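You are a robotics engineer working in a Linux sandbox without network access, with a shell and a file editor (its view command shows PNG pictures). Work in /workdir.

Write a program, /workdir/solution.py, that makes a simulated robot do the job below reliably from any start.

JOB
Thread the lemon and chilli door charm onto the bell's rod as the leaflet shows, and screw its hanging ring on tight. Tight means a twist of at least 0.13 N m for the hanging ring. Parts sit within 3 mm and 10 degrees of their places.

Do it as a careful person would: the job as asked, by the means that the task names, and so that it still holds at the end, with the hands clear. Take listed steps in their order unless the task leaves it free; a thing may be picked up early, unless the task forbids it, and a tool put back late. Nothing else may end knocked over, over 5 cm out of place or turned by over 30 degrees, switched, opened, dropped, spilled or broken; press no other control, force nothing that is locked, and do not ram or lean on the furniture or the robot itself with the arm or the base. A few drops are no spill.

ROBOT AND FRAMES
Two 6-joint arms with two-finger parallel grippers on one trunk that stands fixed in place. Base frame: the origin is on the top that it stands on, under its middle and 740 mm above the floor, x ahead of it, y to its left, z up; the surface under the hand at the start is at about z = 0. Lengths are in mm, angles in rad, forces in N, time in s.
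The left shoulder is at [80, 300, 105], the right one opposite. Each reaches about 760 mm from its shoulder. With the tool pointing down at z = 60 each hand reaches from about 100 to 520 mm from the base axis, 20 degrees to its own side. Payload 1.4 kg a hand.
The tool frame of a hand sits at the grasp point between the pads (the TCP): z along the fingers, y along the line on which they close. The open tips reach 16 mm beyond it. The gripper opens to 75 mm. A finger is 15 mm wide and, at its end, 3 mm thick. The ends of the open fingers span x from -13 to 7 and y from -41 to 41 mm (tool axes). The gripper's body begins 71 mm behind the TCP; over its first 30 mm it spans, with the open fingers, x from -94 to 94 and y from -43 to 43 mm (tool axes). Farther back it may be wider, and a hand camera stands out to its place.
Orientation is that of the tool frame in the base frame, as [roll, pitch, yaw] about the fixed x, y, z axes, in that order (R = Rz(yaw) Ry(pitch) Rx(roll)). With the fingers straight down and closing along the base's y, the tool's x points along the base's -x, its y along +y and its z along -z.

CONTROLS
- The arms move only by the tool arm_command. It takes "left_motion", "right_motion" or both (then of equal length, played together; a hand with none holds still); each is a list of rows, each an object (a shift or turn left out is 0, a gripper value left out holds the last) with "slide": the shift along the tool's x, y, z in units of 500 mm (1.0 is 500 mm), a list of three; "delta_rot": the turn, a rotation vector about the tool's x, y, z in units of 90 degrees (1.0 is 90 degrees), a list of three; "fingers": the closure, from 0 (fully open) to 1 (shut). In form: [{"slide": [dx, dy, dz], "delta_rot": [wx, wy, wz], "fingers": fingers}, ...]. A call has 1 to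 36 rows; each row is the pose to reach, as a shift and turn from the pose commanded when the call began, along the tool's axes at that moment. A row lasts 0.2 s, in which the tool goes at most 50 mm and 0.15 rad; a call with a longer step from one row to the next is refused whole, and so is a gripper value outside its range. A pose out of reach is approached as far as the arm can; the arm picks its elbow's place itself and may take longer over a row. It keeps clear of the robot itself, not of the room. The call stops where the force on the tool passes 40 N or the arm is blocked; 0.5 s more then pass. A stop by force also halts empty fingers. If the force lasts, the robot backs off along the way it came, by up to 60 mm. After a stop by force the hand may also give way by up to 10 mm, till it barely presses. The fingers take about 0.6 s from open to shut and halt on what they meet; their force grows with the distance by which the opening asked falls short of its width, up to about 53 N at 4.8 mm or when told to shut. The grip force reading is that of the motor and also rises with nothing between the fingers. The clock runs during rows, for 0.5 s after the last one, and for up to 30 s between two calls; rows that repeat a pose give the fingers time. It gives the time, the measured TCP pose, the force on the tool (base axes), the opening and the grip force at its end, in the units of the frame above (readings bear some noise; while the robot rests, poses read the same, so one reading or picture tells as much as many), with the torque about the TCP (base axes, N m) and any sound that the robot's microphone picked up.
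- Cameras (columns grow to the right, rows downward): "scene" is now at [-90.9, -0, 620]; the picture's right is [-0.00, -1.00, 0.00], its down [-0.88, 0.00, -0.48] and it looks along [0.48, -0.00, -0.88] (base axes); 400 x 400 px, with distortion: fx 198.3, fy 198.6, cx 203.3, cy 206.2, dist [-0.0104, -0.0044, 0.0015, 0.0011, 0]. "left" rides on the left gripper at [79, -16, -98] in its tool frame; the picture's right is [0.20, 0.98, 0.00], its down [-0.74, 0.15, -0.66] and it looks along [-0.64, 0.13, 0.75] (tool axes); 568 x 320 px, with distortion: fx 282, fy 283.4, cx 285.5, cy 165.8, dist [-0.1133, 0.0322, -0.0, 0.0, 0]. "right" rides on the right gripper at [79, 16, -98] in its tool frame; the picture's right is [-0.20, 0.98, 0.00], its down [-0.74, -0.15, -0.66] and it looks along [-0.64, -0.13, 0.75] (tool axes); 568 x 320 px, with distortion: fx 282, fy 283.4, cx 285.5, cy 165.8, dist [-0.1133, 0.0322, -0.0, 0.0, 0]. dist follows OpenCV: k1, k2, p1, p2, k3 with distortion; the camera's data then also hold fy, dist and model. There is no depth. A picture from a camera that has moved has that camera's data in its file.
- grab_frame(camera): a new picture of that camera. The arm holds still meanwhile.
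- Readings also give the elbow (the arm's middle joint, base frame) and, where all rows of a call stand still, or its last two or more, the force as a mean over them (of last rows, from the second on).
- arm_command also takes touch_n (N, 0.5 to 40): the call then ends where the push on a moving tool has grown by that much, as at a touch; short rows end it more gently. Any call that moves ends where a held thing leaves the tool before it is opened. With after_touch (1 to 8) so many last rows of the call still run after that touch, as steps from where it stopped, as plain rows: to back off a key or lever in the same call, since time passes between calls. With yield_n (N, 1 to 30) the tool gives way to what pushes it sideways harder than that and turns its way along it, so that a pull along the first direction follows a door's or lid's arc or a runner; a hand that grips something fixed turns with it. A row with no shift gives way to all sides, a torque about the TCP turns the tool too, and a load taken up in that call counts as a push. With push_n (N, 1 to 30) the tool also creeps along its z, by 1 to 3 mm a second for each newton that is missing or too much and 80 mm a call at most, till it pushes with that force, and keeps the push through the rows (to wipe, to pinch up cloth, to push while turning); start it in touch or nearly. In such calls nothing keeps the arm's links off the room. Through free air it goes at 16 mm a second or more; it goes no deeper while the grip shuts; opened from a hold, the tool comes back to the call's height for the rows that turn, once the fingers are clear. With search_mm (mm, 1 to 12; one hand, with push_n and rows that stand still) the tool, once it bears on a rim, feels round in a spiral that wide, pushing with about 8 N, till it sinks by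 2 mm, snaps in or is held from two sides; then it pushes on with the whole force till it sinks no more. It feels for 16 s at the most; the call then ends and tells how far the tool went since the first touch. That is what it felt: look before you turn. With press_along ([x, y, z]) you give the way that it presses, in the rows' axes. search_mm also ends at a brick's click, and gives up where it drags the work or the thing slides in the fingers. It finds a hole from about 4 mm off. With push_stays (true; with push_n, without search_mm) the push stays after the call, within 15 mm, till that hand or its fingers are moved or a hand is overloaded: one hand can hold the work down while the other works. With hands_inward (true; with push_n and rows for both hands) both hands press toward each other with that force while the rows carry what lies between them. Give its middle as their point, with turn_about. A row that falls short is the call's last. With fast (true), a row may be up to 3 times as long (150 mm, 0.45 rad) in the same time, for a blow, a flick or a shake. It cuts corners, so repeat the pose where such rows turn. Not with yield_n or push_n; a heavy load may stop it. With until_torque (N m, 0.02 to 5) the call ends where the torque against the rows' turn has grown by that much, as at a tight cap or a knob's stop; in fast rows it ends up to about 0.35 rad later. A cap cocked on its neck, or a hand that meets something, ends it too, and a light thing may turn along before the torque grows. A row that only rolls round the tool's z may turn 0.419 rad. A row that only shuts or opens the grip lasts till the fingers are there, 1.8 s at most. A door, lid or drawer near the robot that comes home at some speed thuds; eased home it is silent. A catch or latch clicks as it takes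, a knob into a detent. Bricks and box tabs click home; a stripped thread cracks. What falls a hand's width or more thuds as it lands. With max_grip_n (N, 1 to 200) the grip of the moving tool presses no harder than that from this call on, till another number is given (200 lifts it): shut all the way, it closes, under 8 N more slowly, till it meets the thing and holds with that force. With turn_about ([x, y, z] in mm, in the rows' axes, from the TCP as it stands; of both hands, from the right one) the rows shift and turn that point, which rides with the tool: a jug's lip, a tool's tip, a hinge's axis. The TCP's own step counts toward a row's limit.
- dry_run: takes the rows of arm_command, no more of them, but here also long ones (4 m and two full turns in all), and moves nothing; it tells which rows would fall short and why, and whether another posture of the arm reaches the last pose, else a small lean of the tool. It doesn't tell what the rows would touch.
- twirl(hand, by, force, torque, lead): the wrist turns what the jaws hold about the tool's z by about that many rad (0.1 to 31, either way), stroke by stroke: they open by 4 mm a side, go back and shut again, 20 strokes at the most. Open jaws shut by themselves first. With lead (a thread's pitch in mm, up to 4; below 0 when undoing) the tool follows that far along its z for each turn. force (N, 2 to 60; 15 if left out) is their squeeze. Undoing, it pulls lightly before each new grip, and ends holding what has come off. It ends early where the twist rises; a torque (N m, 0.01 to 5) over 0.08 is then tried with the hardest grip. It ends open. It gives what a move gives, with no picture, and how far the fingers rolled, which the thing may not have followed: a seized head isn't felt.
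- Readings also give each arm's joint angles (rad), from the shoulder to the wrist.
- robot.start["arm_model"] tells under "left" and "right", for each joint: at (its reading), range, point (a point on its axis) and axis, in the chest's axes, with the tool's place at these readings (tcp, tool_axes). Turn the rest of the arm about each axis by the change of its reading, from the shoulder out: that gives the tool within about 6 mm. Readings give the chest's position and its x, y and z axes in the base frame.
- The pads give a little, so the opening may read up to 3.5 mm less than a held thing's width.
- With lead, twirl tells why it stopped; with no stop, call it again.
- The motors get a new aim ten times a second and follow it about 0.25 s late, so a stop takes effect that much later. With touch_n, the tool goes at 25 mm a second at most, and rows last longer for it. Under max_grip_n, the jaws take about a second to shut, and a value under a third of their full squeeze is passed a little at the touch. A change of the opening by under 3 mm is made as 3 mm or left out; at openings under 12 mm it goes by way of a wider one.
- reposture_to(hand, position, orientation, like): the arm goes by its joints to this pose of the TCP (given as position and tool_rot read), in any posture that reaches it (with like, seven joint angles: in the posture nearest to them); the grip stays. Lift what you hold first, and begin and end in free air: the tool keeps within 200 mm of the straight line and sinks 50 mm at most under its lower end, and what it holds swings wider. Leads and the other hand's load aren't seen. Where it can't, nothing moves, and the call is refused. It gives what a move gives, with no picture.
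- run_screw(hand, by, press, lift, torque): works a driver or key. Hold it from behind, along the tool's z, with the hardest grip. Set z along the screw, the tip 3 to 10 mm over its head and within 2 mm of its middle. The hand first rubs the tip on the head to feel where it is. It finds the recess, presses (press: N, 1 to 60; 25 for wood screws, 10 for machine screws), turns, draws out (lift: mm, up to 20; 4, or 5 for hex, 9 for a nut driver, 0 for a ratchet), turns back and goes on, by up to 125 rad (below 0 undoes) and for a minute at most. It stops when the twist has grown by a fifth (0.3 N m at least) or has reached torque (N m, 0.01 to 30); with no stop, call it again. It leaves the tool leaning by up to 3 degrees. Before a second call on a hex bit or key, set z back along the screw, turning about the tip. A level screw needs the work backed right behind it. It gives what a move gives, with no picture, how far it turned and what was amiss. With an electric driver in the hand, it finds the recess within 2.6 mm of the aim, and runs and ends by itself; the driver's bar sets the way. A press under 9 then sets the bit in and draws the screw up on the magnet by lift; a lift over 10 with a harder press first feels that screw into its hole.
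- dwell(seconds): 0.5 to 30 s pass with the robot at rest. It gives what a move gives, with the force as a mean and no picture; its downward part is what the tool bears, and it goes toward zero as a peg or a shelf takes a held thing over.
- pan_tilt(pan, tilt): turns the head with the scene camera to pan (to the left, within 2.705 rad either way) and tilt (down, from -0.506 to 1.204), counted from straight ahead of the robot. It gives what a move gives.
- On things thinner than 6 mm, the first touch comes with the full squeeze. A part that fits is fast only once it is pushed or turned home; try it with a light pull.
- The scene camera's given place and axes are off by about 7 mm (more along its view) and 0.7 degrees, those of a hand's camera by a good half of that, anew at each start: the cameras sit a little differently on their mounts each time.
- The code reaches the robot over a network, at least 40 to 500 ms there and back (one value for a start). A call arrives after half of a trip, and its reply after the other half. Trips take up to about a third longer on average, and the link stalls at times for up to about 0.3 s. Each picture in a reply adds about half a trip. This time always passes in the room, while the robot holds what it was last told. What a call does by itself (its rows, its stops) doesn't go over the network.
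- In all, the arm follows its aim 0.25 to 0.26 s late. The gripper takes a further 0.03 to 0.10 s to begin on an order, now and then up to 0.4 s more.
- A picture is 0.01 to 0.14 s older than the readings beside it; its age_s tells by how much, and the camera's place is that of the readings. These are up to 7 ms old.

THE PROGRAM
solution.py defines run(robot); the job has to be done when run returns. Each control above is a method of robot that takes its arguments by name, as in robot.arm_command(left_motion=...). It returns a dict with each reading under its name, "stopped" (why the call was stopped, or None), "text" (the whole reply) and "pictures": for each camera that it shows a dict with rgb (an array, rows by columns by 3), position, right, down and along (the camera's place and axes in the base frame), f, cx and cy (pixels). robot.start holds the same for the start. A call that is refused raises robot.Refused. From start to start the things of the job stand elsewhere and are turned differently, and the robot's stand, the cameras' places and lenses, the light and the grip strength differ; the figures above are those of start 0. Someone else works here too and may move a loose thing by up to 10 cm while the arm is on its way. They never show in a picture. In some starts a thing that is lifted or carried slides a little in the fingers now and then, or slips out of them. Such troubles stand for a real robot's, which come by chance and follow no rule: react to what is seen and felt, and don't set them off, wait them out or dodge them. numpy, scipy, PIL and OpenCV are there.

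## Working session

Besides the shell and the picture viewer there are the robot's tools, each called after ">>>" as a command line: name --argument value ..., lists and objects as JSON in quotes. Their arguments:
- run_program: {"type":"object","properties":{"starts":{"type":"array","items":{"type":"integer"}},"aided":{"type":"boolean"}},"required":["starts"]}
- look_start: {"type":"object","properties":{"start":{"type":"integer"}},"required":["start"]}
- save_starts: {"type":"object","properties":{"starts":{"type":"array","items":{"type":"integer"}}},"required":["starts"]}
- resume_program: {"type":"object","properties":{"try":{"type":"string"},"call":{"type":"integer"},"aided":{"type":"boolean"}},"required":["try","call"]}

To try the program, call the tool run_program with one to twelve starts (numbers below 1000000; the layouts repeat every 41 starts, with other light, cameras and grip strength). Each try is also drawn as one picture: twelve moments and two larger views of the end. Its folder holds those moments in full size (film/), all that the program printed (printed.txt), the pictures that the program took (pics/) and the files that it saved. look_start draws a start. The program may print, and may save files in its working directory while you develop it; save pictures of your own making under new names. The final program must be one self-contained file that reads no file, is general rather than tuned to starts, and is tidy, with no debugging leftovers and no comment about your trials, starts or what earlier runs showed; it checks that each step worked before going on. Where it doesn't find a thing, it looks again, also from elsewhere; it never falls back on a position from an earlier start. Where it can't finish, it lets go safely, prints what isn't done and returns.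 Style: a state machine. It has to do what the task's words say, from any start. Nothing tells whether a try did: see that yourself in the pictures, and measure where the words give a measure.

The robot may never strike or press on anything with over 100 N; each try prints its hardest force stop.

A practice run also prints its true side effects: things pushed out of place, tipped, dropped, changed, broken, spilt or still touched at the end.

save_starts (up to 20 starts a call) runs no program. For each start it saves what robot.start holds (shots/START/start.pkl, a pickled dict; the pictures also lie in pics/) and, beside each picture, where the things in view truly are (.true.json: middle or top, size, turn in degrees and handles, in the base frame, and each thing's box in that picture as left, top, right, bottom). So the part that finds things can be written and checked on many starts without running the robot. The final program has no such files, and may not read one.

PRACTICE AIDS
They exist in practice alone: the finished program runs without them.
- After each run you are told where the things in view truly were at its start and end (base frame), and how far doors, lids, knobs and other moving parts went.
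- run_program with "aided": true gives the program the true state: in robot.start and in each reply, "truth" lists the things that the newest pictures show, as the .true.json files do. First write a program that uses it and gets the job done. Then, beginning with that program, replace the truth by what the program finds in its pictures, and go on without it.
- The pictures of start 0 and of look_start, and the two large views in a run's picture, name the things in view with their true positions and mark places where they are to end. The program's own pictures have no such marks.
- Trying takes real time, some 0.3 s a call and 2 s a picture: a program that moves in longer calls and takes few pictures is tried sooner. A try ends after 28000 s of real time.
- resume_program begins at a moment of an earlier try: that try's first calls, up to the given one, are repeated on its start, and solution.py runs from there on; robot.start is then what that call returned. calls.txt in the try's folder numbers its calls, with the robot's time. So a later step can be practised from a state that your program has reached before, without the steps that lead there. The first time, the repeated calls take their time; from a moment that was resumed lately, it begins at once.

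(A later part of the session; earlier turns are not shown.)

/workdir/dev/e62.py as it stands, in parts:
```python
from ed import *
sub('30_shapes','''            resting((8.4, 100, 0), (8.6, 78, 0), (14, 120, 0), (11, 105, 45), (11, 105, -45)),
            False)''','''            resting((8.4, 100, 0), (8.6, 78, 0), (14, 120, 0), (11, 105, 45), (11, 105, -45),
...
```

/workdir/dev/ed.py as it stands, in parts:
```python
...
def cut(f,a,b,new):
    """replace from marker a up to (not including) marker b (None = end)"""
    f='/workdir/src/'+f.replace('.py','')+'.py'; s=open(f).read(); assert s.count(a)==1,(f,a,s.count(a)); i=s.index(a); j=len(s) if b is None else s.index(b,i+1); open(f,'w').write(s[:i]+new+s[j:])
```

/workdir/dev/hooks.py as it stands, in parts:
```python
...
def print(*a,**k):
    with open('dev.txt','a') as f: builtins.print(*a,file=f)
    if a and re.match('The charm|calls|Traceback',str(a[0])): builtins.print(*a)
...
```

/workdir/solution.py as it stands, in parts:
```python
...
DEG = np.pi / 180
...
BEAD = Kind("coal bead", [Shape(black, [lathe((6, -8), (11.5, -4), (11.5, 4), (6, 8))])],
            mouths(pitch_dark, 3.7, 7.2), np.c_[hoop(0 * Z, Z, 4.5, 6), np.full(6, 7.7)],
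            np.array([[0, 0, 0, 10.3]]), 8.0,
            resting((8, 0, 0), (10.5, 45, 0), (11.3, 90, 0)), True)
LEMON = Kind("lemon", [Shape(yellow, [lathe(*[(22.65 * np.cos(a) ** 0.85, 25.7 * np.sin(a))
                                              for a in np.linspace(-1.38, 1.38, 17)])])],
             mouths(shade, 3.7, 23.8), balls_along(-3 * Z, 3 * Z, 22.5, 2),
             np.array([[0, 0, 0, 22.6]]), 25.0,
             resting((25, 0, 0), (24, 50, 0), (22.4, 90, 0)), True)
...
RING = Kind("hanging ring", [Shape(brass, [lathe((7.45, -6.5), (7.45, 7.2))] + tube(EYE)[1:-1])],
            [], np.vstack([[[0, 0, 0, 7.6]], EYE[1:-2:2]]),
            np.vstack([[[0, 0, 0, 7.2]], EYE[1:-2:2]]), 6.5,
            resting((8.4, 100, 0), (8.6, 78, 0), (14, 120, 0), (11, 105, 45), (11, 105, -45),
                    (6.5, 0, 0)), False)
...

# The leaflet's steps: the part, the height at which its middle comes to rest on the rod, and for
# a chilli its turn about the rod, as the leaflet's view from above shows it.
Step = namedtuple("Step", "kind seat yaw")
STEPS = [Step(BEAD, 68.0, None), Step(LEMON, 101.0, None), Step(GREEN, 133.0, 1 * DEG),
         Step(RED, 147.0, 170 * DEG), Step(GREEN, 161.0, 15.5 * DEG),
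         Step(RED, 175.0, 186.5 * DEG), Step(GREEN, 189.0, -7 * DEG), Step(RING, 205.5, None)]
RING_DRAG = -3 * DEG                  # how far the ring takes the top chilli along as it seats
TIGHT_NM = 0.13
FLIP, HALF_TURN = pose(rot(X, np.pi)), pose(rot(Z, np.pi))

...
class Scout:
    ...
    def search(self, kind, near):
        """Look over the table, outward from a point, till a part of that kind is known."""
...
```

```bash
cd /workdir && cat > dev/stk.py <<'E'
import glob,re,numpy as np
E=[];S=[]
for f in sorted(glob.glob('runs/0[3-6]*/dev.txt')):
    for l in open(f):
        m=re.search(r'^   stack (\[.*?\]) (\[.*?\]) true (\[.*?\])',l)
        if m:
            a,s,t=map(eval,m.groups())
            if len(a)==5==len(t):
                E.append(np.array(a)-t); S.append(s)
                if abs(E[-1]).max()>2 or abs(np.array(a)).max()>4: print(f,a,t,s)
E=np.array(E);print(len(E),E.mean(0).round(1),E.std(0).round(1),np.array(S).min(0),np.median(S,0))
E
python dev/stk.py; grep -h -c "does not show on the rod" runs/0[3-6]*/dev.txt | sort | uniq -c; sed -n 1594,1633p solution.py; grep -h -B2 -A2 "nudge" runs/0[3-6]*/dev.txt | cut -c1-150 | head -80
```

```text
runs/037_start228/dev.txt [0, 2, -13, -4, -4] [0, 2, -13, -4, -4] [0.84, 0.86, 0.78, 0.81, 0.8]
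runs/037_start228/dev.txt [-1, 2, 4, 12, 12] [0, 2, 3, 11, 12] [0.74, 0.81, 0.8, 0.81, 0.88]
runs/049_start331/dev.txt [0, -3, 0, -1, 0] [1, 0, 1, 0, 1] [0.69, 0.73, 0.66, 0.73, 0.66]
runs/060_start433/dev.txt [-1, -2, -4, -4, -5] [-2, -2, -3, -4, -4] [0.62, 0.76, 0.5, 0.75, 0.68]
runs/060_start433/dev.txt [-1, -3, 0, -3, -4] [-2, -2, -3, -4, -4] [0.68, 0.74, 0.55, 0.73, 0.65]
runs/060_start433/dev.txt [-3, -3, -3, -5, -7] [-3, -3, -4, -5, -6] [0.71, 0.75, 0.53, 0.71, 0.71]
runs/060_start433/dev.txt [-3, -3, -4, -5, -7] [-3, -3, -4, -5, -6] [0.67, 0.78, 0.56, 0.74, 0.73]
runs/060_start433/dev.txt [-166, -168, -169, -165, -170] [-167, -167, -168, -166, -170] [0.69, 0.61, 0.68, 0.68, 0.71]
runs/060_start433/dev.txt [-163, -164, -164, -162, -167] [-163, -163, -165, -162, -166] [0.62, 0.56, 0.64, 0.67, 0.74]
runs/060_start433/dev.txt [-166, -166, -167, -164, -169] [-166, -166, -167, -165, -169] [0.71, 0.66, 0.7, 0.72, 0.78]
runs/060_start433/dev.txt [-160, -160, -161, -159, -163] [-160, -160, -162, -159, -163] [0.73, 0.7, 0.62, 0.76, 0.81]
runs/060_start433/dev.txt [-156, -156, -157, -155, -159] [-156, -156, -158, -155, -159] [0.69, 0.65, 0.68, 0.67, 0.84]
runs/060_start433/dev.txt [-157, -158, -159, -156, -162] [-157, -158, -159, -157, -160] [0.66, 0.63, 0.7, 0.7, 0.74]
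runs/060_start433/dev.txt [-157, -158, -160, -155, -161] [-157, -158, -159, -157, -160] [0.64, 0.62, 0.66, 0.68, 0.69]
runs/060_start433/dev.txt [-160, -160, -162, -159, -163] [-160, -160, -162, -159, -163] [0.7, 0.71, 0.66, 0.72, 0.81]
runs/060_start433/dev.txt [-163, -163, -164, -161, -166] [-163, -163, -165, -162, -166] [0.72, 0.73, 0.68, 0.75, 0.79]
runs/060_start433/dev.txt [-168, -169, -169, -167, -171] [-168, -169, -170, -168, -171] [0.72, 0.72, 0.73, 0.73, 0.78]
runs/060_start436/dev.txt [-5, -3, -3, -3, -3] [-4, -3, -3, -3, -2] [0.78, 0.79, 0.67, 0.75, 0.77]
runs/060_start436/dev.txt [-8, -7, -7, -7, -6] [-8, -6, -6, -6, -6] [0.73, 0.75, 0.54, 0.77, 0.71]
runs/060_start436/dev.txt [5, 7, 6, 6, 7] [5, 7, 7, 6, 7] [0.78, 0.81, 0.74, 0.74, 0.73]
runs/060_start436/dev.txt [5, -5, -3, -4, -3] [5, -3, -3, -3, -3] [0.75, 0.8, 0.58, 0.77, 0.73]
runs/060_start436/dev.txt [3, -6, -6, -6, -5] [2, -6, -6, -6, -5] [0.76, 0.84, 0.72, 0.76, 0.76]
runs/060_start436/dev.txt [5, -3, -2, -4, -2] [6, -2, -2, -3, -2] [0.65, 0.76, 0.59, 0.78, 0.71]
runs/060_start436/dev.txt [5, -4, -4, -5, -3] [5, -3, -3, -4, -3] [0.69, 0.76, 0.6, 0.74, 0.76]
runs/060_start436/dev.txt [-117, -127, -126, -129, -126] [-116, -125, -125, -126, -125] [0.57, 0.62, 0.59, 0.58, 0.65]
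runs/060_start436/dev.txt [-113, -121, -122, -125, -123] [-113, -121, -121, -122, -122] [0.65, 0.58, 0.57, 0.6, 0.65]
runs/060_start436/dev.txt [-110, -120, -118, -122, -119] [-110, -118, -118, -119, -118] [0.75, 0.63, 0.68, 0.65, 0.72]
runs/060_start436/dev.txt [-108, -116, -118, -117, -116] [-108, -116, -116, -117, -116] [0.53, 0.59, 0.62, 0.53, 0.69]
runs/060_start436/dev.txt [-105, -113, -114, -116, -114] [-104, -112, -113, -114, -113] [0.65, 0.6, 0.55, 0.59, 0.65]
runs/060_start436/dev.txt [-103, -112, -112, -111, -110] [-101, -110, -110, -111, -110] [0.45, 0.57, 0.57, 0.52, 0.66]
runs/060_start436/dev.txt [-99, -108, -109, -111, -108] [-98, -107, -107, -108, -107] [0.55, 0.62, 0.65, 0.6, 0.74]
runs/060_start436/dev.txt [-97, -105, -107, -106, -106] [-97, -105, -105, -106, -105] [0.51, 0.57, 0.58, 0.61, 0.69]
runs/060_start436/dev.txt [-97, -104, -106, -106, -106] [-95, -103, -103, -104, -104] [0.55, 0.68, 0.57, 0.59, 0.73]
runs/060_start447/dev.txt [-38, -38, -38, -39, -42] [-38, -38, -38, -40, -42] [0.76, 0.85, 0.72, 0.81, 0.79]
runs/060_start447/dev.txt [-34, -33, -33, -34, -37] [-34, -33, -34, -35, -37] [0.77, 0.84, 0.64, 0.71, 0.81]
runs/060_start447/dev.txt [-29, -28, -29, -30, -33] [-29, -28, -29, -30, -32] [0.76, 0.8, 0.72, 0.77, 0.84]
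runs/060_start447/dev.txt [-24, -23, -23, -25, -27] [-24, -23, -24, -25, -27] [0.74, 0.86, 0.76, 0.74, 0.82]
runs/060_start447/dev.txt [-21, -21, -21, -22, -25] [-21, -21, -21, -23, -25] [0.73, 0.81, 0.67, 0.75, 0.76]
runs/060_start447/dev.txt [-21, -19, -20, -20, -23] [-20, -19, -20, -21, -23] [0.76, 0.84, 0.71, 0.78, 0.85]
runs/060_start447/dev.txt [-19, -17, -18, -19, -21] [-18, -17, -18, -19, -21] [0.77, 0.84, 0.73, 0.78, 0.82]
runs/060_start447/dev.txt [-17, -16, -17, -18, -20] [-17, -16, -17, -18, -20] [0.72, 0.82, 0.7, 0.75, 0.76]
runs/060_start447/dev.txt [-16, -16, -15, -17, -19] [-16, -15, -16, -17, -19] [0.69, 0.79, 0.63, 0.74, 0.76]
runs/060_start447/dev.txt [-16, -15, -16, -16, -19] [-16, -15, -16, -17, -19] [0.75, 0.84, 0.78, 0.76, 0.78]
runs/060_start447/dev.txt [-15, -14, -14, -16, -18] [-15, -14, -15, -16, -18] [0.73, 0.84, 0.66, 0.76, 0.8]
runs/060_start447/dev.txt [-13, -13, -14, -15, -17] [-13, -13, -13, -15, -17] [0.67, 0.87, 0.62, 0.79, 0.77]
runs/060_start447/dev.txt [-12, -12, -11, -13, -16] [-12, -11, -12, -13, -15] [0.78, 0.84, 0.66, 0.78, 0.83]
runs/060_start447/dev.txt [-11, -12, -11, -12, -15] [-12, -11, -12, -13, -15] [0.76, 0.83, 0.7, 0.74, 0.73]
runs/060_start447/dev.txt [-12, -11, -8, -12, -15] [-11, -11, -11, -13, -15] [0.76, 0.83, 0.74, 0.78, 0.81]
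runs/060_start447/dev.txt [-11, -11, -10, -12, -14] [-11, -10, -11, -12, -14] [0.77, 0.83, 0.67, 0.78, 0.79]
runs/060_start447/dev.txt [-10, -9, -10, -11, -14] [-10, -9, -10, -11, -13] [0.76, 0.83, 0.78, 0.77, 0.83]
runs/060_start447/dev.txt [-10, -9, -9, -10, -13] [-9, -8, -9, -10, -12] [0.7, 0.79, 0.67, 0.77, 0.78]
runs/060_start447/dev.txt [-9, -8, -7, -9, -11] [-8, -8, -8, -10, -12] [0.76, 0.83, 0.75, 0.76, 0.83]
runs/060_start454/dev.txt [-6, -7, -6, -7, -5] [-6, -6, -5, -6, -5] [0.65, 0.8, 0.62, 0.66, 0.7]
runs/060_start454/dev.txt [-4, -5, -4, -5, -3] [-4, -4, -3, -4, -3] [0.59, 0.73, 0.65, 0.7, 0.76]
runs/060_start454/dev.txt [-4, 4, 4, 4, 5] [-4, 5, 5, 4, 5] [0.58, 0.81, 0.67, 0.71, 0.79]
runs/060_start454/dev.txt [-5, 4, 4, 2, -7] [-4, 4, 5, 4, -7] [0.62, 0.69, 0.61, 0.73, 0.63]
runs/060_start454/dev.txt [-4, 5, 4, 3, -7] [-4, 4, 5, 4, -7] [0.64, 0.79, 0.67, 0.69, 0.76]
runs/060_start454/dev.txt [-5, 4, 4, 2, -6] [-4, 4, 5, 4, -6] [0.68, 0.72, 0.59, 0.72, 0.58]
runs/060_start454/dev.txt [-5, 4, 5, 4, -5] [-4, 4, 5, 4, -5] [0.61, 0.72, 0.63, 0.74, 0.76]
runs/060_start454/dev.txt [-4, 3, -3, -4, -13] [-4, 4, -3, -4, -13] [0.6, 0.73, 0.68, 0.76, 0.74]
runs/060_start454/dev.txt [-4, 3, -5, -6, -8] [-4, 4, -3, -4, -7] [0.63, 0.78, 0.64, 0.68, 0.68]
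runs/060_start454/dev.txt [-5, 4, 8, 7, 4] [-4, 4, 9, 8, 4] [0.59, 0.64, 0.67, 0.75, 0.75]
runs/060_start454/dev.txt [-4, 3, -1, -2, -5] [-4, 4, 0, -1, -5] [0.62, 0.75, 0.64, 0.71, 0.77]
runs/060_start454/dev.txt [-7, 3, -3, -4, -7] [-6, 2, -2, -3, -7] [0.59, 0.7, 0.61, 0.64, 0.67]
runs/060_start454/dev.txt [-6, 1, -3, -4, -7] [-6, 2, -2, -3, -7] [0.6, 0.73, 0.54, 0.67, 0.62]
runs/060_start454/dev.txt [-3, 5, 1, -1, -4] [-3, 5, 1, 0, -4] [0.6, 0.73, 0.62, 0.73, 0.62]
runs/060_start454/dev.txt [-50, -44, -48, -50, -54] [-51, -43, -48, -49, -53] [0.62, 0.77, 0.62, 0.68, 0.6]
145 [-0.1 -0.4 -0.1 -0.2 -0.3] [0.7 0.7 1.  0.9 0.6] [0.45 0.56 0.5  0.52 0.53] [0.72 0.8  0.66 0.75 0.76]
    112 0
class Scout:
    """Keeps track of the loose parts with the hands' cameras."""

    def __init__(self, rig):
        self.rig, self.room = rig, rig.room

    def view_of(self, target, distances, tilts, merit, first=None):
        """A picture of a point; merit rates the lines of sight.  None if no hand can take one.

        Unless an arm to try first is given, that is the one on the point's side.
        """
        first = first or self.room.arms[int(target[1] < 20)]
        for arm in (first, self.room.other(first)):
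            self.rig.park(self.room.other(arm))
            q = self.rig.viewpoints(arm, target, distances, tilts, (12, 20), 15, 1000)
            sight = unit(target - place(arm.tool(q) @ arm.lens))
            q = self.rig.first_free(arm, q, merit(sight) - 0.15 * norm(q - arm.q))
            if q is not None:
                self.rig.travel(arm, q)
                return self.rig.look(arm)
        return None

    def peer(self, target, distances, tilts, merit=lambda sight: -2 * sight[:, 2]):
        """Look at a point on the table; returns the picture and the loose parts in it."""
        view = self.view_of(target, distances, tilts, merit)
        return view, self.take_stock(view) if view else []

    def rod_views(self, arm, height, distances, along):
        """Up to three pictures of a spot on the rod, from different sides across a direction."""
        target, sights = mapped(self.room.rod, height * Z), []

        def merit(sight):
            return novelty(sight, sights) - 4 * np.abs(sight[:, 2] + 0.5) - np.abs(sight @ along)

        for _ in range(3):
            view = self.view_of(target, distances, (10, 50), merit, arm)
            if view is not None:
                sights.append(unit(target - place(view.pose)))
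                yield view

   stack [0, 2, -13, -4, -4] [0.84, 0.86, 0.78, 0.81, 0.8] true [0, 2, -13, -4, -4] ring [286.0, 140.0, 221.0] y-105.0 t0
   nudge right az116 t45 r-90 [285.  99. 161.]
 1759 #569 straighten [58s cpu 5] 
   stack [-1, 2, 4, 12, 12] [0.74, 0.81, 0.8, 0.81, 0.88] true [0, 2, 3, 11, 12] ring [286.0, 140.0, 221.0] y-105.0 t0
   nudge left az39 t0 r-50 [254. 165. 175.]
 1812 #583 straighten [53s cpu 5] 
   stack [-1, 1, 3, -1, -1] [0.75, 0.86, 0.68, 0.8, 0.8] true [0, 2, 3, -1, 0] ring [286.0, 140.0, 221.0] y-105.0 t0
--
 1502 #641 check [4s cpu 0] hangi [287. 141. 219.] err [0.4 0.6 0.2] tilt 0/0 yaw 179 0.91 z 204.6 yaw 99.9 rod [287.0, 140.0, 114.0] y-93.0 t0
   stack [-1, -2, -4, -4, -5] [0.62, 0.76, 0.5, 0.75, 0.68] true [-2, -2, -3, -4, -4] ring [287.0, 140.0, 219.0] y-169.0 t0
   nudge left az26 t0 r-60 [316. 165. 190.]
 1537 #654 straighten [35s cpu 2] 
   stack [-1, -3, 0, -3, -4] [0.68, 0.74, 0.55, 0.73, 0.65] true [-2, -2, -3, -4, -4] ring [287.0, 140.0, 219.0] y-169.0 t0
--
 1638 #716 check [3s cpu 0] hangi [287. 140. 219.] err [0.1 0.4 0.9] tilt 0/0 yaw 0 0.98 z 204.3 yaw -80.2 rod [287.0, 140.0, 114.0] y-94.0 t0
   stack [-3, -3, -3, -5, -7] [0.71, 0.75, 0.53, 0.71, 0.71] true [-3, -3, -4, -5, -6] ring [287.0, 140.0, 218.0] y-170.0 t0
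   INJECT 726 ['glide', 'nudge', 'g', 'straighten']
   nudge left az32 t0 r-60 [296. 181. 176.]
 1669 #726 straighten FAILED 
STRAIGHTEN: the left hand was stopped on its way to the chilli
--
 1677 #729 check [6s cpu 0] hangi [287. 140. 219.] err [0.4 0.3 0.5] tilt 0/0 yaw -180 0.99 z 203.9 yaw 100.0 rod [287.0, 140.0, 114.0] y-94.0 t0
   stack [-3, -3, -4, -5, -7] [0.67, 0.78, 0.56, 0.74, 0.73] true [-3, -3, -4, -5, -6] ring [287.0, 140.0, 218.0] y-170.0 t0
   nudge left az32 t0 r-60 [296. 181. 176.]
 1714 #742 straighten [36s cpu 3] 
   stack [-2, -3, -4, -1, -4] [0.64, 0.76, 0.58, 0.76, 0.59] true [-3, -3, -4, -1, -3] ring [287.0, 140.0, 218.0] y-170.0 t0
--
 1885 #854 check [4s cpu 0] hangi [287. 141. 217.] err [0.7 0.7 0.3] tilt 0/0 yaw 180 0.94 z 202.7 yaw 99.5 rod [286.0, 140.0, 114.0] y103.0 t0
   stack [-166, -168, -169, -165, -170] [0.69, 0.61, 0.68, 0.68, 0.71] true [-167, -167, -168, -166, -170] ring [286.0, 140.0, 217.0] y-170.0 t0
   nudge right az122 t45 r-90 [288. 103. 134.]
 1931 #868 straighten [46s cpu 2] 
   INJECT 875 ['travel', 'view_of', 'rod_views', 'inspect_chillies']
--
 1961 #878 check [3s cpu 0] hangi [287. 141. 218.] err [1.4 1.8 0.8] tilt 0/0 yaw 180 0.99 z 203.2 yaw 103.8 rod [287.0, 139.0, 114.0] y107.0 t0
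   stack [-163, -164, -164, -162, -167] [0.62, 0.56, 0.64, 0.67, 0.74] true [-163, -163, -165, -162, -166] ring [286.0, 139.0, 217.0] y-166.0 t0
   nudge right az15 t45 rnan [287. 103. 134.]
 2008 #893 straighten [47s cpu 2] 
   stack [-166, -166, -167, -164, -169] [0.71, 0.66, 0.7, 0.72, 0.78] true [-166, -166, -167, -165, -169] ring [286.0, 141.0, 217.0] y-169.0 t0
   nudge right az123 t45 r-90 [289. 103. 134.]
 2062 #909 straighten [54s cpu 2] 
   stack [-160, -160, -161, -159, -163] [0.73, 0.7, 0.62, 0.76, 0.81] true [-160, -160, -162, -159, -163] ring [287.0, 139.0, 217.0] y-163.0 t0
   INJECT 924 ['glide', 'withdraw', 'nudge', 'g']
   nudge right az18 t45 r90 [289. 103. 134.]
 2113 #924 straighten FAILED 
STRAIGHTEN: the right arm was stopped: INJECTED
--
 2127 #928 check [12s cpu 0] hangi [287. 141. 218.] err [1.  1.7 1. ] tilt 0/0 yaw -1 0.99 z 203.4 yaw -70.3 rod [286.0, 139.0, 114.0] y114.0 t0
   stack [-156, -156, -157, -155, -159] [0.69, 0.65, 0.68, 0.67, 0.84] true [-156, -156, -158, -155, -159] ring [286.0, 139.0, 217.0] y-159.0 t0
   nudge right az22 t45 r90 [292. 103. 134.]
 2166 #942 straighten [39s cpu 2] 
   INJECT 948 ['travel', 'view_of', 'rod_views', 'inspect_chillies']
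--
 2204 #959 check [3s cpu 0] hangi [287. 141. 218.] err [0.6 1.7 1. ] tilt 1/0 yaw -2 0.98 z 203.4 yaw -71.9 rod [286.0, 139.0, 114.0] y112.0 t0
   stack [-157, -158, -159, -156, -162] [0.66, 0.63, 0.7, 0.7, 0.74] true [-157, -158, -159, -157, -160] ring [286.0, 139.0, 217.0] y-160.0 t0
   INJECT 968 ['travel', 'nudge', 'g', 'straighten']
   nudge right az21 t45 r90 [291. 103. 134.]
 2231 #968 straighten FAILED 
STRAIGHTEN: the right arm was stopped: INJECTED
--
 2243 #974 check [7s cpu 0] hangi [286. 140. 218.] err [0.4 1.2 0.8] tilt 0/0 yaw -2 0.97 z 203.2 yaw -72.4 rod [286.0, 139.0, 114.0] y112.0 t0
   stack [-157, -158, -160, -155, -161] [0.64, 0.62, 0.66, 0.68, 0.69] true [-157, -158, -159, -157, -160] ring [286.0, 139.0, 217.0] y-160.0 t0
   nudge right az-3 t45 r90 [295. 104. 134.]
 2288 #988 straighten [45s cpu 2] 
   stack [-160, -160, -162, -159, -163] [0.7, 0.71, 0.66, 0.72, 0.81] true [-160, -160, -162, -159, -163] ring [286.0, 139.0, 217.0] y-163.0 t0
   nudge right az18 t45 r90 [289. 103. 134.]
 2341 #1004 straighten [53s cpu 2] 
   stack [-163, -163, -164, -161, -166] [0.72, 0.73, 0.68, 0.75, 0.79] true [-163, -163, -165, -162, -166] ring [286.0, 139.0, 217.0] y-166.0 t0
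   nudge right az16 t45 r90 [287. 103. 134.]
 2393 #1019 straighten [52s cpu 2] 
   stack [-168, -169, -169, -167, -171] [0.72, 0.72, 0.73, 0.73, 0.78] true [-168, -169, -170, -168, -171] ring [286.0, 141.0, 217.0] y-172.0 t0
   nudge right az120 t45 r-90 [287. 103. 134.]
 2450 #1036 straighten [57s cpu 2] 
 2450 #1036 straighten [0s cpu 0] 
--
 1663 #603 check [13s cpu 0] hangi [288.  40. 218.] err [ 1.4 -0.3 -0. ] tilt 0/0 yaw -0 0.94 z 203.4 yaw -79.1 rod [287.0, 40.0, 114.0] y-97.0 t0
   stack [-8, -7, -7, -7, -6] [0.73, 0.75, 0.54, 0.77, 0.71] true [-8, -6, -6, -6, -6] ring [287.0, 40.0, 218.0] y-169.0 t0
   nudge right az50 t76 r44 [277.  -1. 134.]
 1714 #617 straighten [50s cpu 2] 
   stack [5, 7, 6, 6, 7] [0.78, 0.81, 0.74, 0.74, 0.73] true [5, 7, 7, 6, 7] ring [287.0, 40.0, 218.0] y-169.0 t0
   nudge left az-126 t0 r70 [271.  77. 148.]
```

```bash
cd /workdir && sed -n 1063,1223p solution.py; cat dev/ed.py; cat dev/x_inject.py; diff -r src src_bak14 && echo same
```

```text
# ------------------------------------------------------------------------------ moving and looking

# A fading shake at the end of a move frees the joints from their friction.
SETTLING = np.array([(1 - k / 10) * np.array([np.cos(2.1 * k), np.sin(2.1 * k),
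                                              np.cos(1.6 * k + 1)]) for k in range(1, 11)])
GRIP_N = 25


def rows_to(arm, poses, **more):
    """The rows of a command that leads through read poses."""
    steps = inverse(arm.aim) @ poses
    return [{"slide": list(shift / 500), "delta_rot": list(turn / (np.pi / 2)), **more}
            for shift, turn in zip(place(steps), rotvec(axes(steps)))]


def closure(width):
    return float(np.clip(1 - width / FULL_OPENING, 0, 1))


class Rig:
    """The robot's controls, in terms of true poses and free paths."""

    def __init__(self, robot):
        self.robot = robot
        self.arms = [Arm("left", robot.start), Arm("right", robot.start)]
        self.room = Room(self.arms)
        self.gains = {name: white_balance(picture)
                      for name, picture in robot.start["pictures"].items()}
        self.rng = np.random.default_rng(0)
        self.stop = None              # why the last call ended early

    def command(self, arm, rows, **options):
        """One call for one arm.  Returns whether it ran to its end."""
        try:
            reply = self.robot.arm_command(**{arm.name + "_motion": rows}, **options)
        except self.robot.Refused as refusal:
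            raise Setback(f"a move was refused: {refusal}") from refusal
        for each in self.arms:
            each.note(reply)
        short = [key for key in reply if "out of reach" in key]
        self.stop = reply["stopped"] or (short[0] if short else None)
        if self.stop:
            arm.aim = arm.read
        if "would meet" in reply["text"]:
            self.room.caution = min(self.room.caution + 6, 18)
        return not self.stop

    def play(self, arm, q, shake=0.0, **options):
        """Go through the postures q, a row for each; shake is the settling's size in mm."""
        poses = arm.reading(np.atleast_2d(q))
        if np.any(shake):
            poses = np.concatenate([poses, shifted(poses[-1], shake * SETTLING)])
        for part in np.array_split(poses, len(poses) // 31 + 1):
            if not self.command(arm, rows_to(arm, part), **options):
                return False
            arm.aim = part[-1]
        if np.min(shake) >= 1:
            arm.aim = nudged(arm.aim, 0.5 * step_between(arm.aim, arm.read))
        return True

    def permits(self, reach):
        """Ask the robot whether the hand may go a way, and a little nearer to its arm's base."""
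        arm, goal = reach.arm, reach.way[-1]
        inward = unit((arm.point[0] - place(goal)) * [1, 1, 0])
        q = arm.solve(np.array([*reach.way, shifted(goal, 2 * inward)]))
        poses = arm.reading(np.vstack([np.linspace(arm.q, q[0], 8)[1:-1], q]))
        rows = rows_to(arm, poses, fingers=closure(reach.opening))
        try:
            reply = self.robot.dry_run(**{arm.name + "_motion": rows})
        except self.robot.Refused:
            return False
        short = reply.get(f"{arm.name} hand would fall short", "").split("(")[0]
        return all(int(row) <= len(rows) - len(q) for row in re.findall(r"\d+", short))

    def aimed_at(self, arm):
        """The true pose that the last command stands for."""
        return arm.tool(arm.angles(arm.aim))

    def glide(self, arm, *goals, mm=12.0, rad=0.06, shake=0.0, **options):
        """Move the tool in straight lines.  Returns whether it got to the last goal."""
        corners = [self.aimed_at(arm), *goals]
        q = arm.solve(np.concatenate([straight_line(a, b, mm, rad)
                                      for a, b in zip(corners, corners[1:])]))
        if arm.leeway(q).min() < -0.02:
            raise Setback(f"a straight move is out of the {arm.name} arm's reach")
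        return self.play(arm, q, shake, **options)

    def withdraw(self, arm):
        """Take a hand out of close quarters, by the way that was noted when it went in."""
        way, arm.way_out, before = arm.way_out, [], arm.read
        if way and not self.glide(arm, *way, mm=8):
            if len(way) > 1 or arm.load or norm(place(arm.read - before)) > 2:
                arm.way_out = way[-1:]
            raise Setback(f"the {arm.name} arm was stopped: {self.stop}")

    def travel(self, arm, goal, shake=1.5):
        """Go to a posture along a free path."""
        self.withdraw(arm)
        nodes = self.room.route(arm, arm.angles(arm.aim), goal, self.rng)
        way = np.vstack([joint_line(arm, a, b, 28, 0.1) for a, b in zip(nodes, nodes[1:])])
        if not self.play(arm, way, shake):
            passed = np.vstack([nodes[0], way])[:np.argmin(norm(way - arm.q)) + 1]
            arm.way_out = list(arm.tool(passed[:-4:-1]))
            raise Setback(f"the {arm.name} arm was stopped: {self.stop}")

    def set_opening(self, arm, width):
        self.command(arm, [{"fingers": closure(width)}])

    def grip(self, arm, force=GRIP_N):
        self.command(arm, [{"fingers": 1.0}], max_grip_n=force)

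    def park(self, arm):
        """Put the arm out to its side, clear of the other arm and of the scene camera's view."""
        if np.abs(arm.parked - arm.q).max() > 0.05:
            self.travel(arm, arm.parked, shake=0)

    def look(self, arm):
        picture = self.robot.grab_frame(camera=arm.name)["pictures"][arm.name]
        view = View(picture, arm.tool() @ arm.lens, self.gains[arm.name])
        hand = [mapped(arm.tool(), piece) for piece in hand_pieces(arm.width)]
        view.hidden = view.cover(hand, 3)
        return view

    def look_from_head(self):
        picture = self.robot.grab_frame(camera="scene")["pictures"]["scene"]
        return View(picture, camera_pose(picture), self.gains["scene"])

    def turn_head(self, pan, tilt):
        self.robot.pan_tilt(pan=pan, tilt=tilt)

    def viewpoints(self, arm, target, distances, tilts, below=(10, 22), aside=12, count=600):
        """Random postures in which the hand's camera sees a point beyond the fingertips.

        The ranges give its distance, the tool's tilt, and how many degrees the point lies below
        the camera's axis and to its side.
        """
        uniform = self.rng.uniform
        azimuth = heading(target - arm.point[0]) + uniform(-1.9, 1.9, count)
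        R = tool_axes(azimuth, uniform(*tilts, count) * DEG)
        sight = unit(np.c_[np.tan(uniform(-aside, aside, count) * DEG),
                           -np.tan(uniform(*below, count) * DEG), np.ones(count)])
        in_tool = mapped(arm.lens, sight * uniform(*distances, (count, 1)))
        q = arm.solve(pose(R, target - turned(R, in_tool)))
        return q[arm.leeway(q) > 0.05]

    def would_show(self, arm, q, points):
        """Whether the points would show beside the open fingers, in each of the postures q."""
        view = View(self.robot.start["pictures"][arm.name], arm.lens, self.gains[arm.name])
        view.hidden = view.cover(hand_pieces(FULL_OPENING), 14)
        return view.shows(view.pixels(mapped(inverse(arm.tool(q)), points)), 14)

    def first_free(self, arm, q, merit, other_q=None):
        """Of the postures q, the best that keeps clear; the other arm may be given postures."""
        for group in np.array_split(q[np.argsort(-merit)], len(q) // 20 + 1):
            if len(group):
                free = self.room.clearance(arm, group, other_q) > TRAVEL_MARGIN + 3
                if free.any():
                    return group[np.argmax(free)]
        return None


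def sub(f,a,b,n=1):
    f='/workdir/src/'+f.replace('.py','')+'.py'; s=open(f).read(); assert s.count(a)>=1,(f,a); assert n!=1 or s.count(a)==1,(f,a,s.count(a)); open(f,'w').write(s.replace(a,b))
def cut(f,a,b,new):
    """replace from marker a up to (not including) marker b (None = end)"""
    f='/workdir/src/'+f.replace('.py','')+'.py'; s=open(f).read(); assert s.count(a)==1,(f,a,s.count(a)); i=s.index(a); j=len(s) if b is None else s.index(b,i+1); open(f,'w').write(s[:i]+new+s[j:])
_rig=job.rig; _R=_rig.robot
_lem=[tuple(t['centre'][:2]) for t in _R.start.get('truth',[]) if t['name']=='lemon board']
if not any(l in((273.,294.),(322.,263.)) for l in _lem):
    _g=np.random.default_rng(int(abs(_R.start['left_position'][2]*1000+_R.start['right_position'][0]*10)))
    def _play(arm,q,shake=0.0,_f=_rig.play,_g=_g,_rig=_rig,_R=_R,_job=job,**o):
        q=np.atleast_2d(q)
        if len(q)>2 and _g.random()<(0.05 if _job.planner is None else 0.03):
            import sys
            fr=[sys._getframe(i).f_code.co_name for i in range(1,5)]
            _f(arm,q[:_g.integers(1,len(q))],0.0,**o); _rig.stop='INJECTED'; arm.aim=arm.read
            print('   INJECT',len(_R.log),fr); return False
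        return _f(arm,q,shake,**o)
    _rig.play=_play
same
```

```bash
cd /workdir && cat > dev/drag2.py <<'E'
import glob,re,numpy as np,sys
TG=np.array([-9.9,185.8,14.6,168.7,0])
w=lambda a:(a+180)%360-180
A=[];B=[]
for f in sorted(glob.glob(f'runs/{sys.argv[1]}*/dev.txt')):
    rows=[]
    for l in open(f):
        m=re.search(r'^   ring .*\| \S+ \S+ \S+ \[(.*)\] (\S+)',l)
        if m and m[2]!='None':
            y=eval('['+m[1]+']')
            if len(y)==5: rows.append(w(np.array(y)-float(m[2])-TG)[::-1])
    if len(rows)<8 or '228' in f: continue
    A.append(rows[0]);B.append(rows[-1])
for X in map(np.array,(A,B)): print(len(X),X.mean(0).round(1),X.std(0).round(1),X.min(0).round(1),X.max(0).round(1))
E
python dev/drag2.py '0[345]'; grep -n "step.yaw\|\.yaw\b" solution.py
```

```text
77 [-1.1  0.3 -0.7 -0.7  0.7] [0.9 0.7 0.8 0.8 0.9] [-3.  -1.7 -3.6 -2.8 -1.1] [2.  2.3 1.4 1.2 2.9]
77 [-2.3 -1.1 -2.7 -2.9 -3. ] [1.  0.8 0.8 0.9 1.1] [-5.  -2.7 -4.6 -4.8 -5.1] [ 1.   1.3 -0.6 -0.8 -1.1]
1638:        along = 0 * X if step.yaw is None else self.room.on_rod(0, step.yaw)[:3, 0]
1874:        spins = np.arange(24) * 15 * DEG if step.yaw is None else np.array([step.yaw])
2696:        return 0.0 if step.yaw is None else wrap(step.yaw - self.room.yaw_of(part.pose))
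```

```bash
cd /workdir && cat > dev/ringyaw.py <<'E'
import glob,re,numpy as np,sys
w=lambda a:(a+180)%360-180
for f in sorted(glob.glob(f'runs/{sys.argv[1]}*/dev.txt')):
    rows=[];st=[]
    for l in open(f):
        m=re.search(r'^   ring .*\| (\S+) (\S+) \S+ \[(.*)\] (\S+)',l)
        if m and m[4]!='None': rows.append(w(float(m[2])-float(m[4]))); st.append(None)
        m=re.search(r'= stroke \[(.*)\] twist (\S+) w',l)
        if m and st: st[-1]=(m[1].split(),m[2])
    if len(rows)<8: continue
    r=np.unwrap(np.radians(rows))*180/np.pi
    k=[i for i,s in enumerate(st) if s and len(s[0])>1 and float(s[0][1])>10]
    if not k: continue
    k=k[0]
    print(f[5:-8],f'start {rows[0]:.0f} end {rows[-1]:.0f} total {r[-1]-r[0]:.0f} tightening {r[k]-r[k-1]:.0f} twist {st[k][1]} after {r[-1]-r[k]:.0f}')
E
python dev/ringyaw.py '0[45]' | sort -k3 -n
```

```text
048_start340 start -138 end 113 total -1549 tightening -53 twist 0.65 after 0
055_start425 start -136 end 118 total -1546 tightening -51 twist 0.38 after 0
048_start343 start -132 end 119 total -1549 tightening -55 twist 0.46 after -1
055_start384 start -132 end 118 total -1550 tightening -51 twist 0.42 after -1
055_start466 start -130 end 120 total -1550 tightening -55 twist 0.45 after 0
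048_start338 start -119 end 135 total -1546 tightening -70 twist 0.4 after -1
048_start341 start -118 end 144 total -1538 tightening -68 twist 0.38 after 0
049_start346 start -45 end -152 total -1547 tightening -57 twist 0.43 after 1
042_start326 start 105 end -4 total -1549 tightening -62 twist 0.52 after 0
048_start342 start 105 end -4 total -1549 tightening -65 twist 0.4 after 0
049_start331 start 105 end -25 total -1570 tightening -67 twist 0.46 after 0
041_start278 start 118 end 10 total -1548 tightening -60 twist 0.51 after -1
056_start425 start 118 end 16 total -1542 tightening -52 twist 0.41 after 0
041_start254 start 119 end 27 total -1532 tightening -46 twist 0.45 after 0
041_start265 start 119 end 12 total -1547 tightening -64 twist 0.48 after 0
042_start316 start 119 end -5 total -1564 tightening -81 twist 0.52 after -27
042_start322 start 119 end 17 total -1542 tightening -51 twist 0.5 after 0
041_start213 start 120 end 10 total -1550 tightening -61 twist 0.45 after 0
049_start347 start 120 end 27 total -1533 tightening -44 twist 0.3 after -1
049_start369 start 120 end 18 total -1542 tightening -53 twist 0.5 after 0
042_start325 start 121 end 8 total -1553 tightening -66 twist 0.48 after -1
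048_start334 start 122 end 20 total -1542 tightening -50 twist 0.43 after 0
055_start428 start 130 end 25 total -1545 tightening -55 twist 0.49 after 0
041_start271 start 131 end 9 total -1562 tightening -78 twist 0.49 after -20
055_start469 start 131 end 29 total -1542 tightening -53 twist 0.49 after -1
042_start318 start 132 end 26 total -1546 tightening -58 twist 0.42 after 0
055_start429 start 132 end 21 total -1551 tightening -60 twist 0.5 after 0
042_start315 start 133 end 25 total -1548 tightening -54 twist 0.33 after -1
048_start336 start 133 end 27 total -1546 tightening -70 twist 0.57 after 0
049_start345 start 133 end 24 total -1549 tightening -61 twist 0.38 after 0
049_start370 start 133 end 17 total -1556 tightening -75 twist 0.31 after -28
042_start320 start 134 end 22 total -1552 tightening -57 twist 0.37 after 0
049_start373 start 134 end 35 total -1539 tightening -73 twist 0.52 after -1
048_start339 start 135 end 32 total -1543 tightening -60 twist 0.43 after 0
042_start317 start 136 end 38 total -1538 tightening -68 twist 0.35 after -1
042_start324 start 143 end 48 total -1535 tightening -74 twist 0.56 after 1
049_start344 start 144 end 55 total -1529 tightening -72 twist 0.37 after 0
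048_start324 start 146 end 43 total -1543 tightening -72 twist 0.47 after 1
041_start270 start 147 end -4 total -1591 tightening -83 twist 0.32 after -47
042_start321 start 147 end 46 total -1541 tightening -73 twist 0.53 after 0
048_start335 start 147 end 21 total -1566 tightening -75 twist 0.34 after -26
048_start337 start 147 end 46 total -1541 tightening -68 twist 0.42 after -1
049_start371 start 148 end 36 total -1552 tightening -61 twist 0.48 after 0
041_start251 start 149 end 43 total -1546 tightening -57 twist 0.51 after 0
055_start426 start 149 end 57 total -1532 tightening -67 twist 0.41 after -1
055_start427 start 149 end 31 total -1558 tightening -69 twist 0.42 after 0
041_start263 start 150 end 46 total -1544 tightening -73 twist 0.59 after 0
041_start268 start 150 end 38 total -1552 tightening -59 twist 0.47 after 0
041_start273 start 150 end 43 total -1547 tightening -67 twist 0.45 after 0
042_start323 start 150 end 50 total -1540 tightening -64 twist 0.39 after 0
042_start327 start 150 end 50 total -1540 tightening -62 twist 0.39 after 0
049_start374 start 150 end 40 total -1550 tightening -56 twist 0.37 after 1
041_start272 start 152 end 41 total -1551 tightening -72 twist 0.46 after 0
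049_start368 start 152 end 44 total -1548 tightening -69 twist 0.44 after 0
041_start266 start 164 end 63 total -1541 tightening -70 twist 0.44 after 0
049_start348 start 165 end 65 total -1540 tightening -56 twist 0.4 after -1
055_start430 start 166 end 88 total -1518 tightening -66 twist 0.43 after -1
```

```bash
cd /workdir && python - <<'E'
import sys; sys.path.insert(0,'dev')
from ed import *
cut('30_shapes',"# The leaflet's steps:","TIGHT_NM = ",'''# The leaflet's steps: the part, the height at which its middle comes to rest on the rod, and for
# a chilli its turn about the rod, as the leaflet's view from above shows it.  The chillies creep
# clockwise while the ring is screwed on, so they are threaded that much short of their turn.
Step = namedtuple("Step", "kind seat yaw creep", defaults=(None, 2 * DEG))
STEPS = [Step(BEAD, 68.0), Step(LEMON, 101.0), Step(GREEN, 133.0, 1.5 * DEG),
         Step(RED, 147.0, 170 * DEG), Step(GREEN, 161.0, 16 * DEG), Step(RED, 175.0, 187.5 * DEG),
         Step(GREEN, 189.0, -8.5 * DEG, 5 * DEG), Step(RING, 205.5)]
THREAD_TURN = 1547 * DEG              # of the ring, from where its thread takes till it is tight
''')
E
grep -n "step.yaw" src/*.py; sed -n 1865,1900p solution.py; grep -n -E " (check|straighten|run_down|tighten|square_up) " runs/060_start537/dev.txt runs/061_start440/dev.txt runs/060_start534/dev.txt | tail -40 | cut -c1-200
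```

```text
src/75_parts.py:206:        along = 0 * X if step.yaw is None else self.room.on_rod(0, step.yaw)[:3, 0]
src/80_plan.py:136:        spins = np.arange(24) * 15 * DEG if step.yaw is None else np.array([step.yaw])
src/90_job.py:197:        return 0.0 if step.yaw is None else wrap(step.yaw - self.room.yaw_of(part.pose))
    def tip_in_sight(self, arm, tools):
        """A merit from 0 down for how well the hand's camera sees the rod's tip past the parts."""
        gap = sight_gap(place(tools @ arm.lens), mapped(self.room.rod, (ROD_TOP - 4) * Z),
                        np.vstack([part.balls() for part in self.room.threaded]))
        return np.where(gap > 0.5, -2 * ramp(gap, 4, 0.5), -np.inf)

    def descent(self, arm, grip, width, leeway=LEEWAY):
        """The best way down the rod with a grip."""
        step = self.step
        spins = np.arange(24) * 15 * DEG if step.yaw is None else np.array([step.yaw])
        top = ROD_TOP + TIP_GAP + self.kind.half
        full = top - step.seat
        depths = np.linspace(0, full, int(full / 12) + 2)
        tops = self.room.on_rod(top, spins)
        tools = shifted((tops @ grip)[:, None], -depths[:, None] * Z)
        q = arm.solve(tools)
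        along = np.minimum.accumulate(ease(arm, q, leeway), axis=1) - 1.2 * np.abs(q[:, :1, 5])
        if self.kind is RING:
            along += self.tip_in_sight(arm, tools[:, :1])
        needed = np.argmax(full - depths <= (0 if self.kind is RING else MOST_FALL))
        best = Descent(-np.inf, None, 0.0)
        for (k,) in best_first(along[:, needed], 3):
            free = np.isfinite(along[k]) & (self.gap(arm, tools[k], width + LET_GO) > 0)
            last = np.argmin(np.r_[free, False]) - 1
            merit = along[k, last] - (full - depths[last]) / 30
            if last >= needed and merit > best.merit:
                best = Descent(merit, tops[k], depths[last])
        return best

    def regrip(self, part):
        """A way to take a part that is stuck on the rod and bring it to its seat; else None."""
        yaws = self.room.yaw_of(part.pose) + np.arange(24 if self.kind.round else 1) * 15 * DEG
        heights = [ROD_TOP + TIP_GAP + self.kind.half, part.pose[2, 3], self.step.seat]
        frames = np.array([self.room.on_rod(heights, yaw) for yaw in yaws])
        tools = frames[:, None] @ self.grips.tool[:, None]
        merit = np.array([ease(arm, arm.solve(tools)).min(axis=-1) - self.grips.cost
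runs/060_start537/dev.txt:10:  188 #69 check [9s cpu 0] coal  [286.  42.  70.] err [-0.4  1.8  1.6] tilt 0/0 0.82 z 69.6 yaw -0.5 rod [286.0, 40.0, 114.0] y-90.0 t0
runs/060_start537/dev.txt:18:  263 #100 check [10s cpu 0] lemon [286.  43. 105.] err [-0.3  1.7  4. ] tilt 0/0 0.78 z 105.0 yaw -0.2 rod [286.0, 40.0, 114.0] y-90.0 t0
runs/060_start537/dev.txt:26:  354 #136 check [13s cpu 1] green [290.  36. 132.] err [ 0.5  0.  -1. ] tilt 0/0 yaw 2 0.73 z 132.0 yaw 0.9 rod [286.0, 40.0, 114.0] y-90.0 t0
runs/060_start537/dev.txt:38:  474 #183 check [12s cpu 1] red c [285.  43. 147.] err [ 0.8 -0.8 -0.5] tilt 0/0 yaw 1 0.76 z 146.5 yaw 169.9 rod [286.0, 40.0, 114.0] y-90.0 t0
runs/060_start537/dev.txt:50:  612 #235 check [11s cpu 0] green [290.  39. 162.] err [0.5 0.8 0.8] tilt 0/0 yaw 1 0.78 z 161.8 yaw 15.0 rod [286.0, 40.0, 114.0] y-90.0 t0
runs/060_start537/dev.txt:64:  757 #292 check [13s cpu 0] red c [284.  45. 177.] err [-0.2  1.9  1.9] tilt 0/0 yaw 2 0.79 z 176.9 yaw -173.3 rod [286.0, 40.0, 114.0] y-90.0 t0
runs/060_start537/dev.txt:73:  846 #327 check [11s cpu 0] green [289.  36. 188.] err [ 0.8 -1.1 -0.8] tilt 1/0 yaw 1 0.67 z 188.2 yaw -8.4 rod [286.0, 40.0, 114.0] y-90.0 t0
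runs/060_start537/dev.txt:89: 1002 #391 check [11s cpu 0] hangi [289.  40. 221.] err [2.5 0.3 0.1] tilt 0/0 yaw 179 0.97 z 206.5 yaw 134.3 rod [286.0, 40.0, 114.0] y-90.0 t0
runs/060_start537/dev.txt:91: 1016 #397 straighten [13s cpu 1] 
runs/060_start537/dev.txt:129: 1367 #622 run_down [351s cpu 7] 
runs/060_start537/dev.txt:132: 1388 #634 tighten [21s cpu 0] 
runs/060_start537/dev.txt:139: 1441 #670 square_up [53s cpu 1] 
runs/061_start440/dev.txt:10: 1065 #406 check [10s cpu 0] hangi [289. -10. 220.] err [ 2.8  0.3 -1.3] tilt 0/0 yaw 180 0.93 z 205.1 yaw 119.0 rod [286.0, -10.0, 114.0] y-90.0 t0
runs/061_start440/dev.txt:12: 1079 #412 straighten [14s cpu 1] 
runs/061_start440/dev.txt:50: 1434 #636 run_down [355s cpu 7] 
runs/061_start440/dev.txt:54: 1468 #654 tighten FAILED 
runs/061_start440/dev.txt:57: 1474 #657 check [4s cpu 0] hangi [289. -10. 217.] err [1.8 0.2 0.5] tilt 0/0 yaw 180 0.96 z 202.9 yaw 172.9 rod [287.0, -10.0, 114.0] y72.0 t0
runs/061_start440/dev.txt:61: 1502 #677 run_down [28s cpu 1] 
runs/061_start440/dev.txt:64: 1524 #689 tighten [22s cpu 0] 
runs/061_start440/dev.txt:67: 1541 #701 square_up [18s cpu 0] 
runs/060_start534/dev.txt:14:  307 #99 check [12s cpu 0] coal  [285.  92.  70.] err [-0.9  1.7  2. ] tilt 0/0 0.83 z 70.0 yaw 0.6 rod [286.0, 90.0, 114.0] y-90.0 t0
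runs/060_start534/dev.txt:22:  392 #129 check [10s cpu 0] lemon [286.  91. 101.] err [-0.3  1.6 -0.2] tilt 0/0 0.91 z 100.8 yaw 1.2 rod [286.0, 90.0, 114.0] y-90.0 t0
runs/060_start534/dev.txt:32:  499 #165 check [12s cpu 1] green [290.  86. 133.] err [ 2.5 -0.6  0.3] tilt 0/0 yaw 1 0.77 z 133.3 yaw 0.2 rod [286.0, 90.0, 114.0] y-90.0 t0
runs/060_start534/dev.txt:44:  638 #214 check [15s cpu 1] red c [285.  94. 148.] err [ 0.3 -0.3  1.3] tilt 0/0 yaw 1 0.80 z 148.3 yaw 170.2 rod [286.0, 90.0, 114.0] y-90.0 t0
runs/060_start534/dev.txt:56:  796 #266 check [13s cpu 0] green [290.  89. 160.] err [ 0.7  0.6 -1. ] tilt 0/0 yaw 1 0.78 z 160.0 yaw 14.1 rod [286.0, 90.0, 114.0] y-90.0 t0
runs/060_start534/dev.txt:68:  960 #318 check [12s cpu 0] red c [284.  95. 176.] err [-0.3  0.7  0.8] tilt 0/0 yaw 2 0.83 z 175.7 yaw -174.7 rod [286.0, 90.0, 114.0] y-90.0 t0
runs/060_start534/dev.txt:78: 1049 #351 check [10s cpu 0] green [290.  86. 189.] err [2.3 0.5 0.4] tilt 1/0 yaw 2 0.75 z 189.4 yaw -8.4 rod [286.0, 90.0, 114.0] y-90.0 t0
runs/060_start534/dev.txt:90: 1167 #397 check [13s cpu 0] hangi [288.  90. 220.] err [ 1.8 -0.2 -1.4] tilt 0/0 yaw 1 0.99 z 205.0 yaw 119.1 rod [286.0, 90.0, 114.0] y-90.0 t0
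runs/060_start534/dev.txt:92: 1184 #403 straighten [17s cpu 1] 
runs/060_start534/dev.txt:128: 1577 #615 run_down [394s cpu 7] 
runs/060_start534/dev.txt:135: 1650 #651 tighten [73s cpu 1] 
runs/060_start534/dev.txt:140: 1694 #675 square_up [44s cpu 1] 
```

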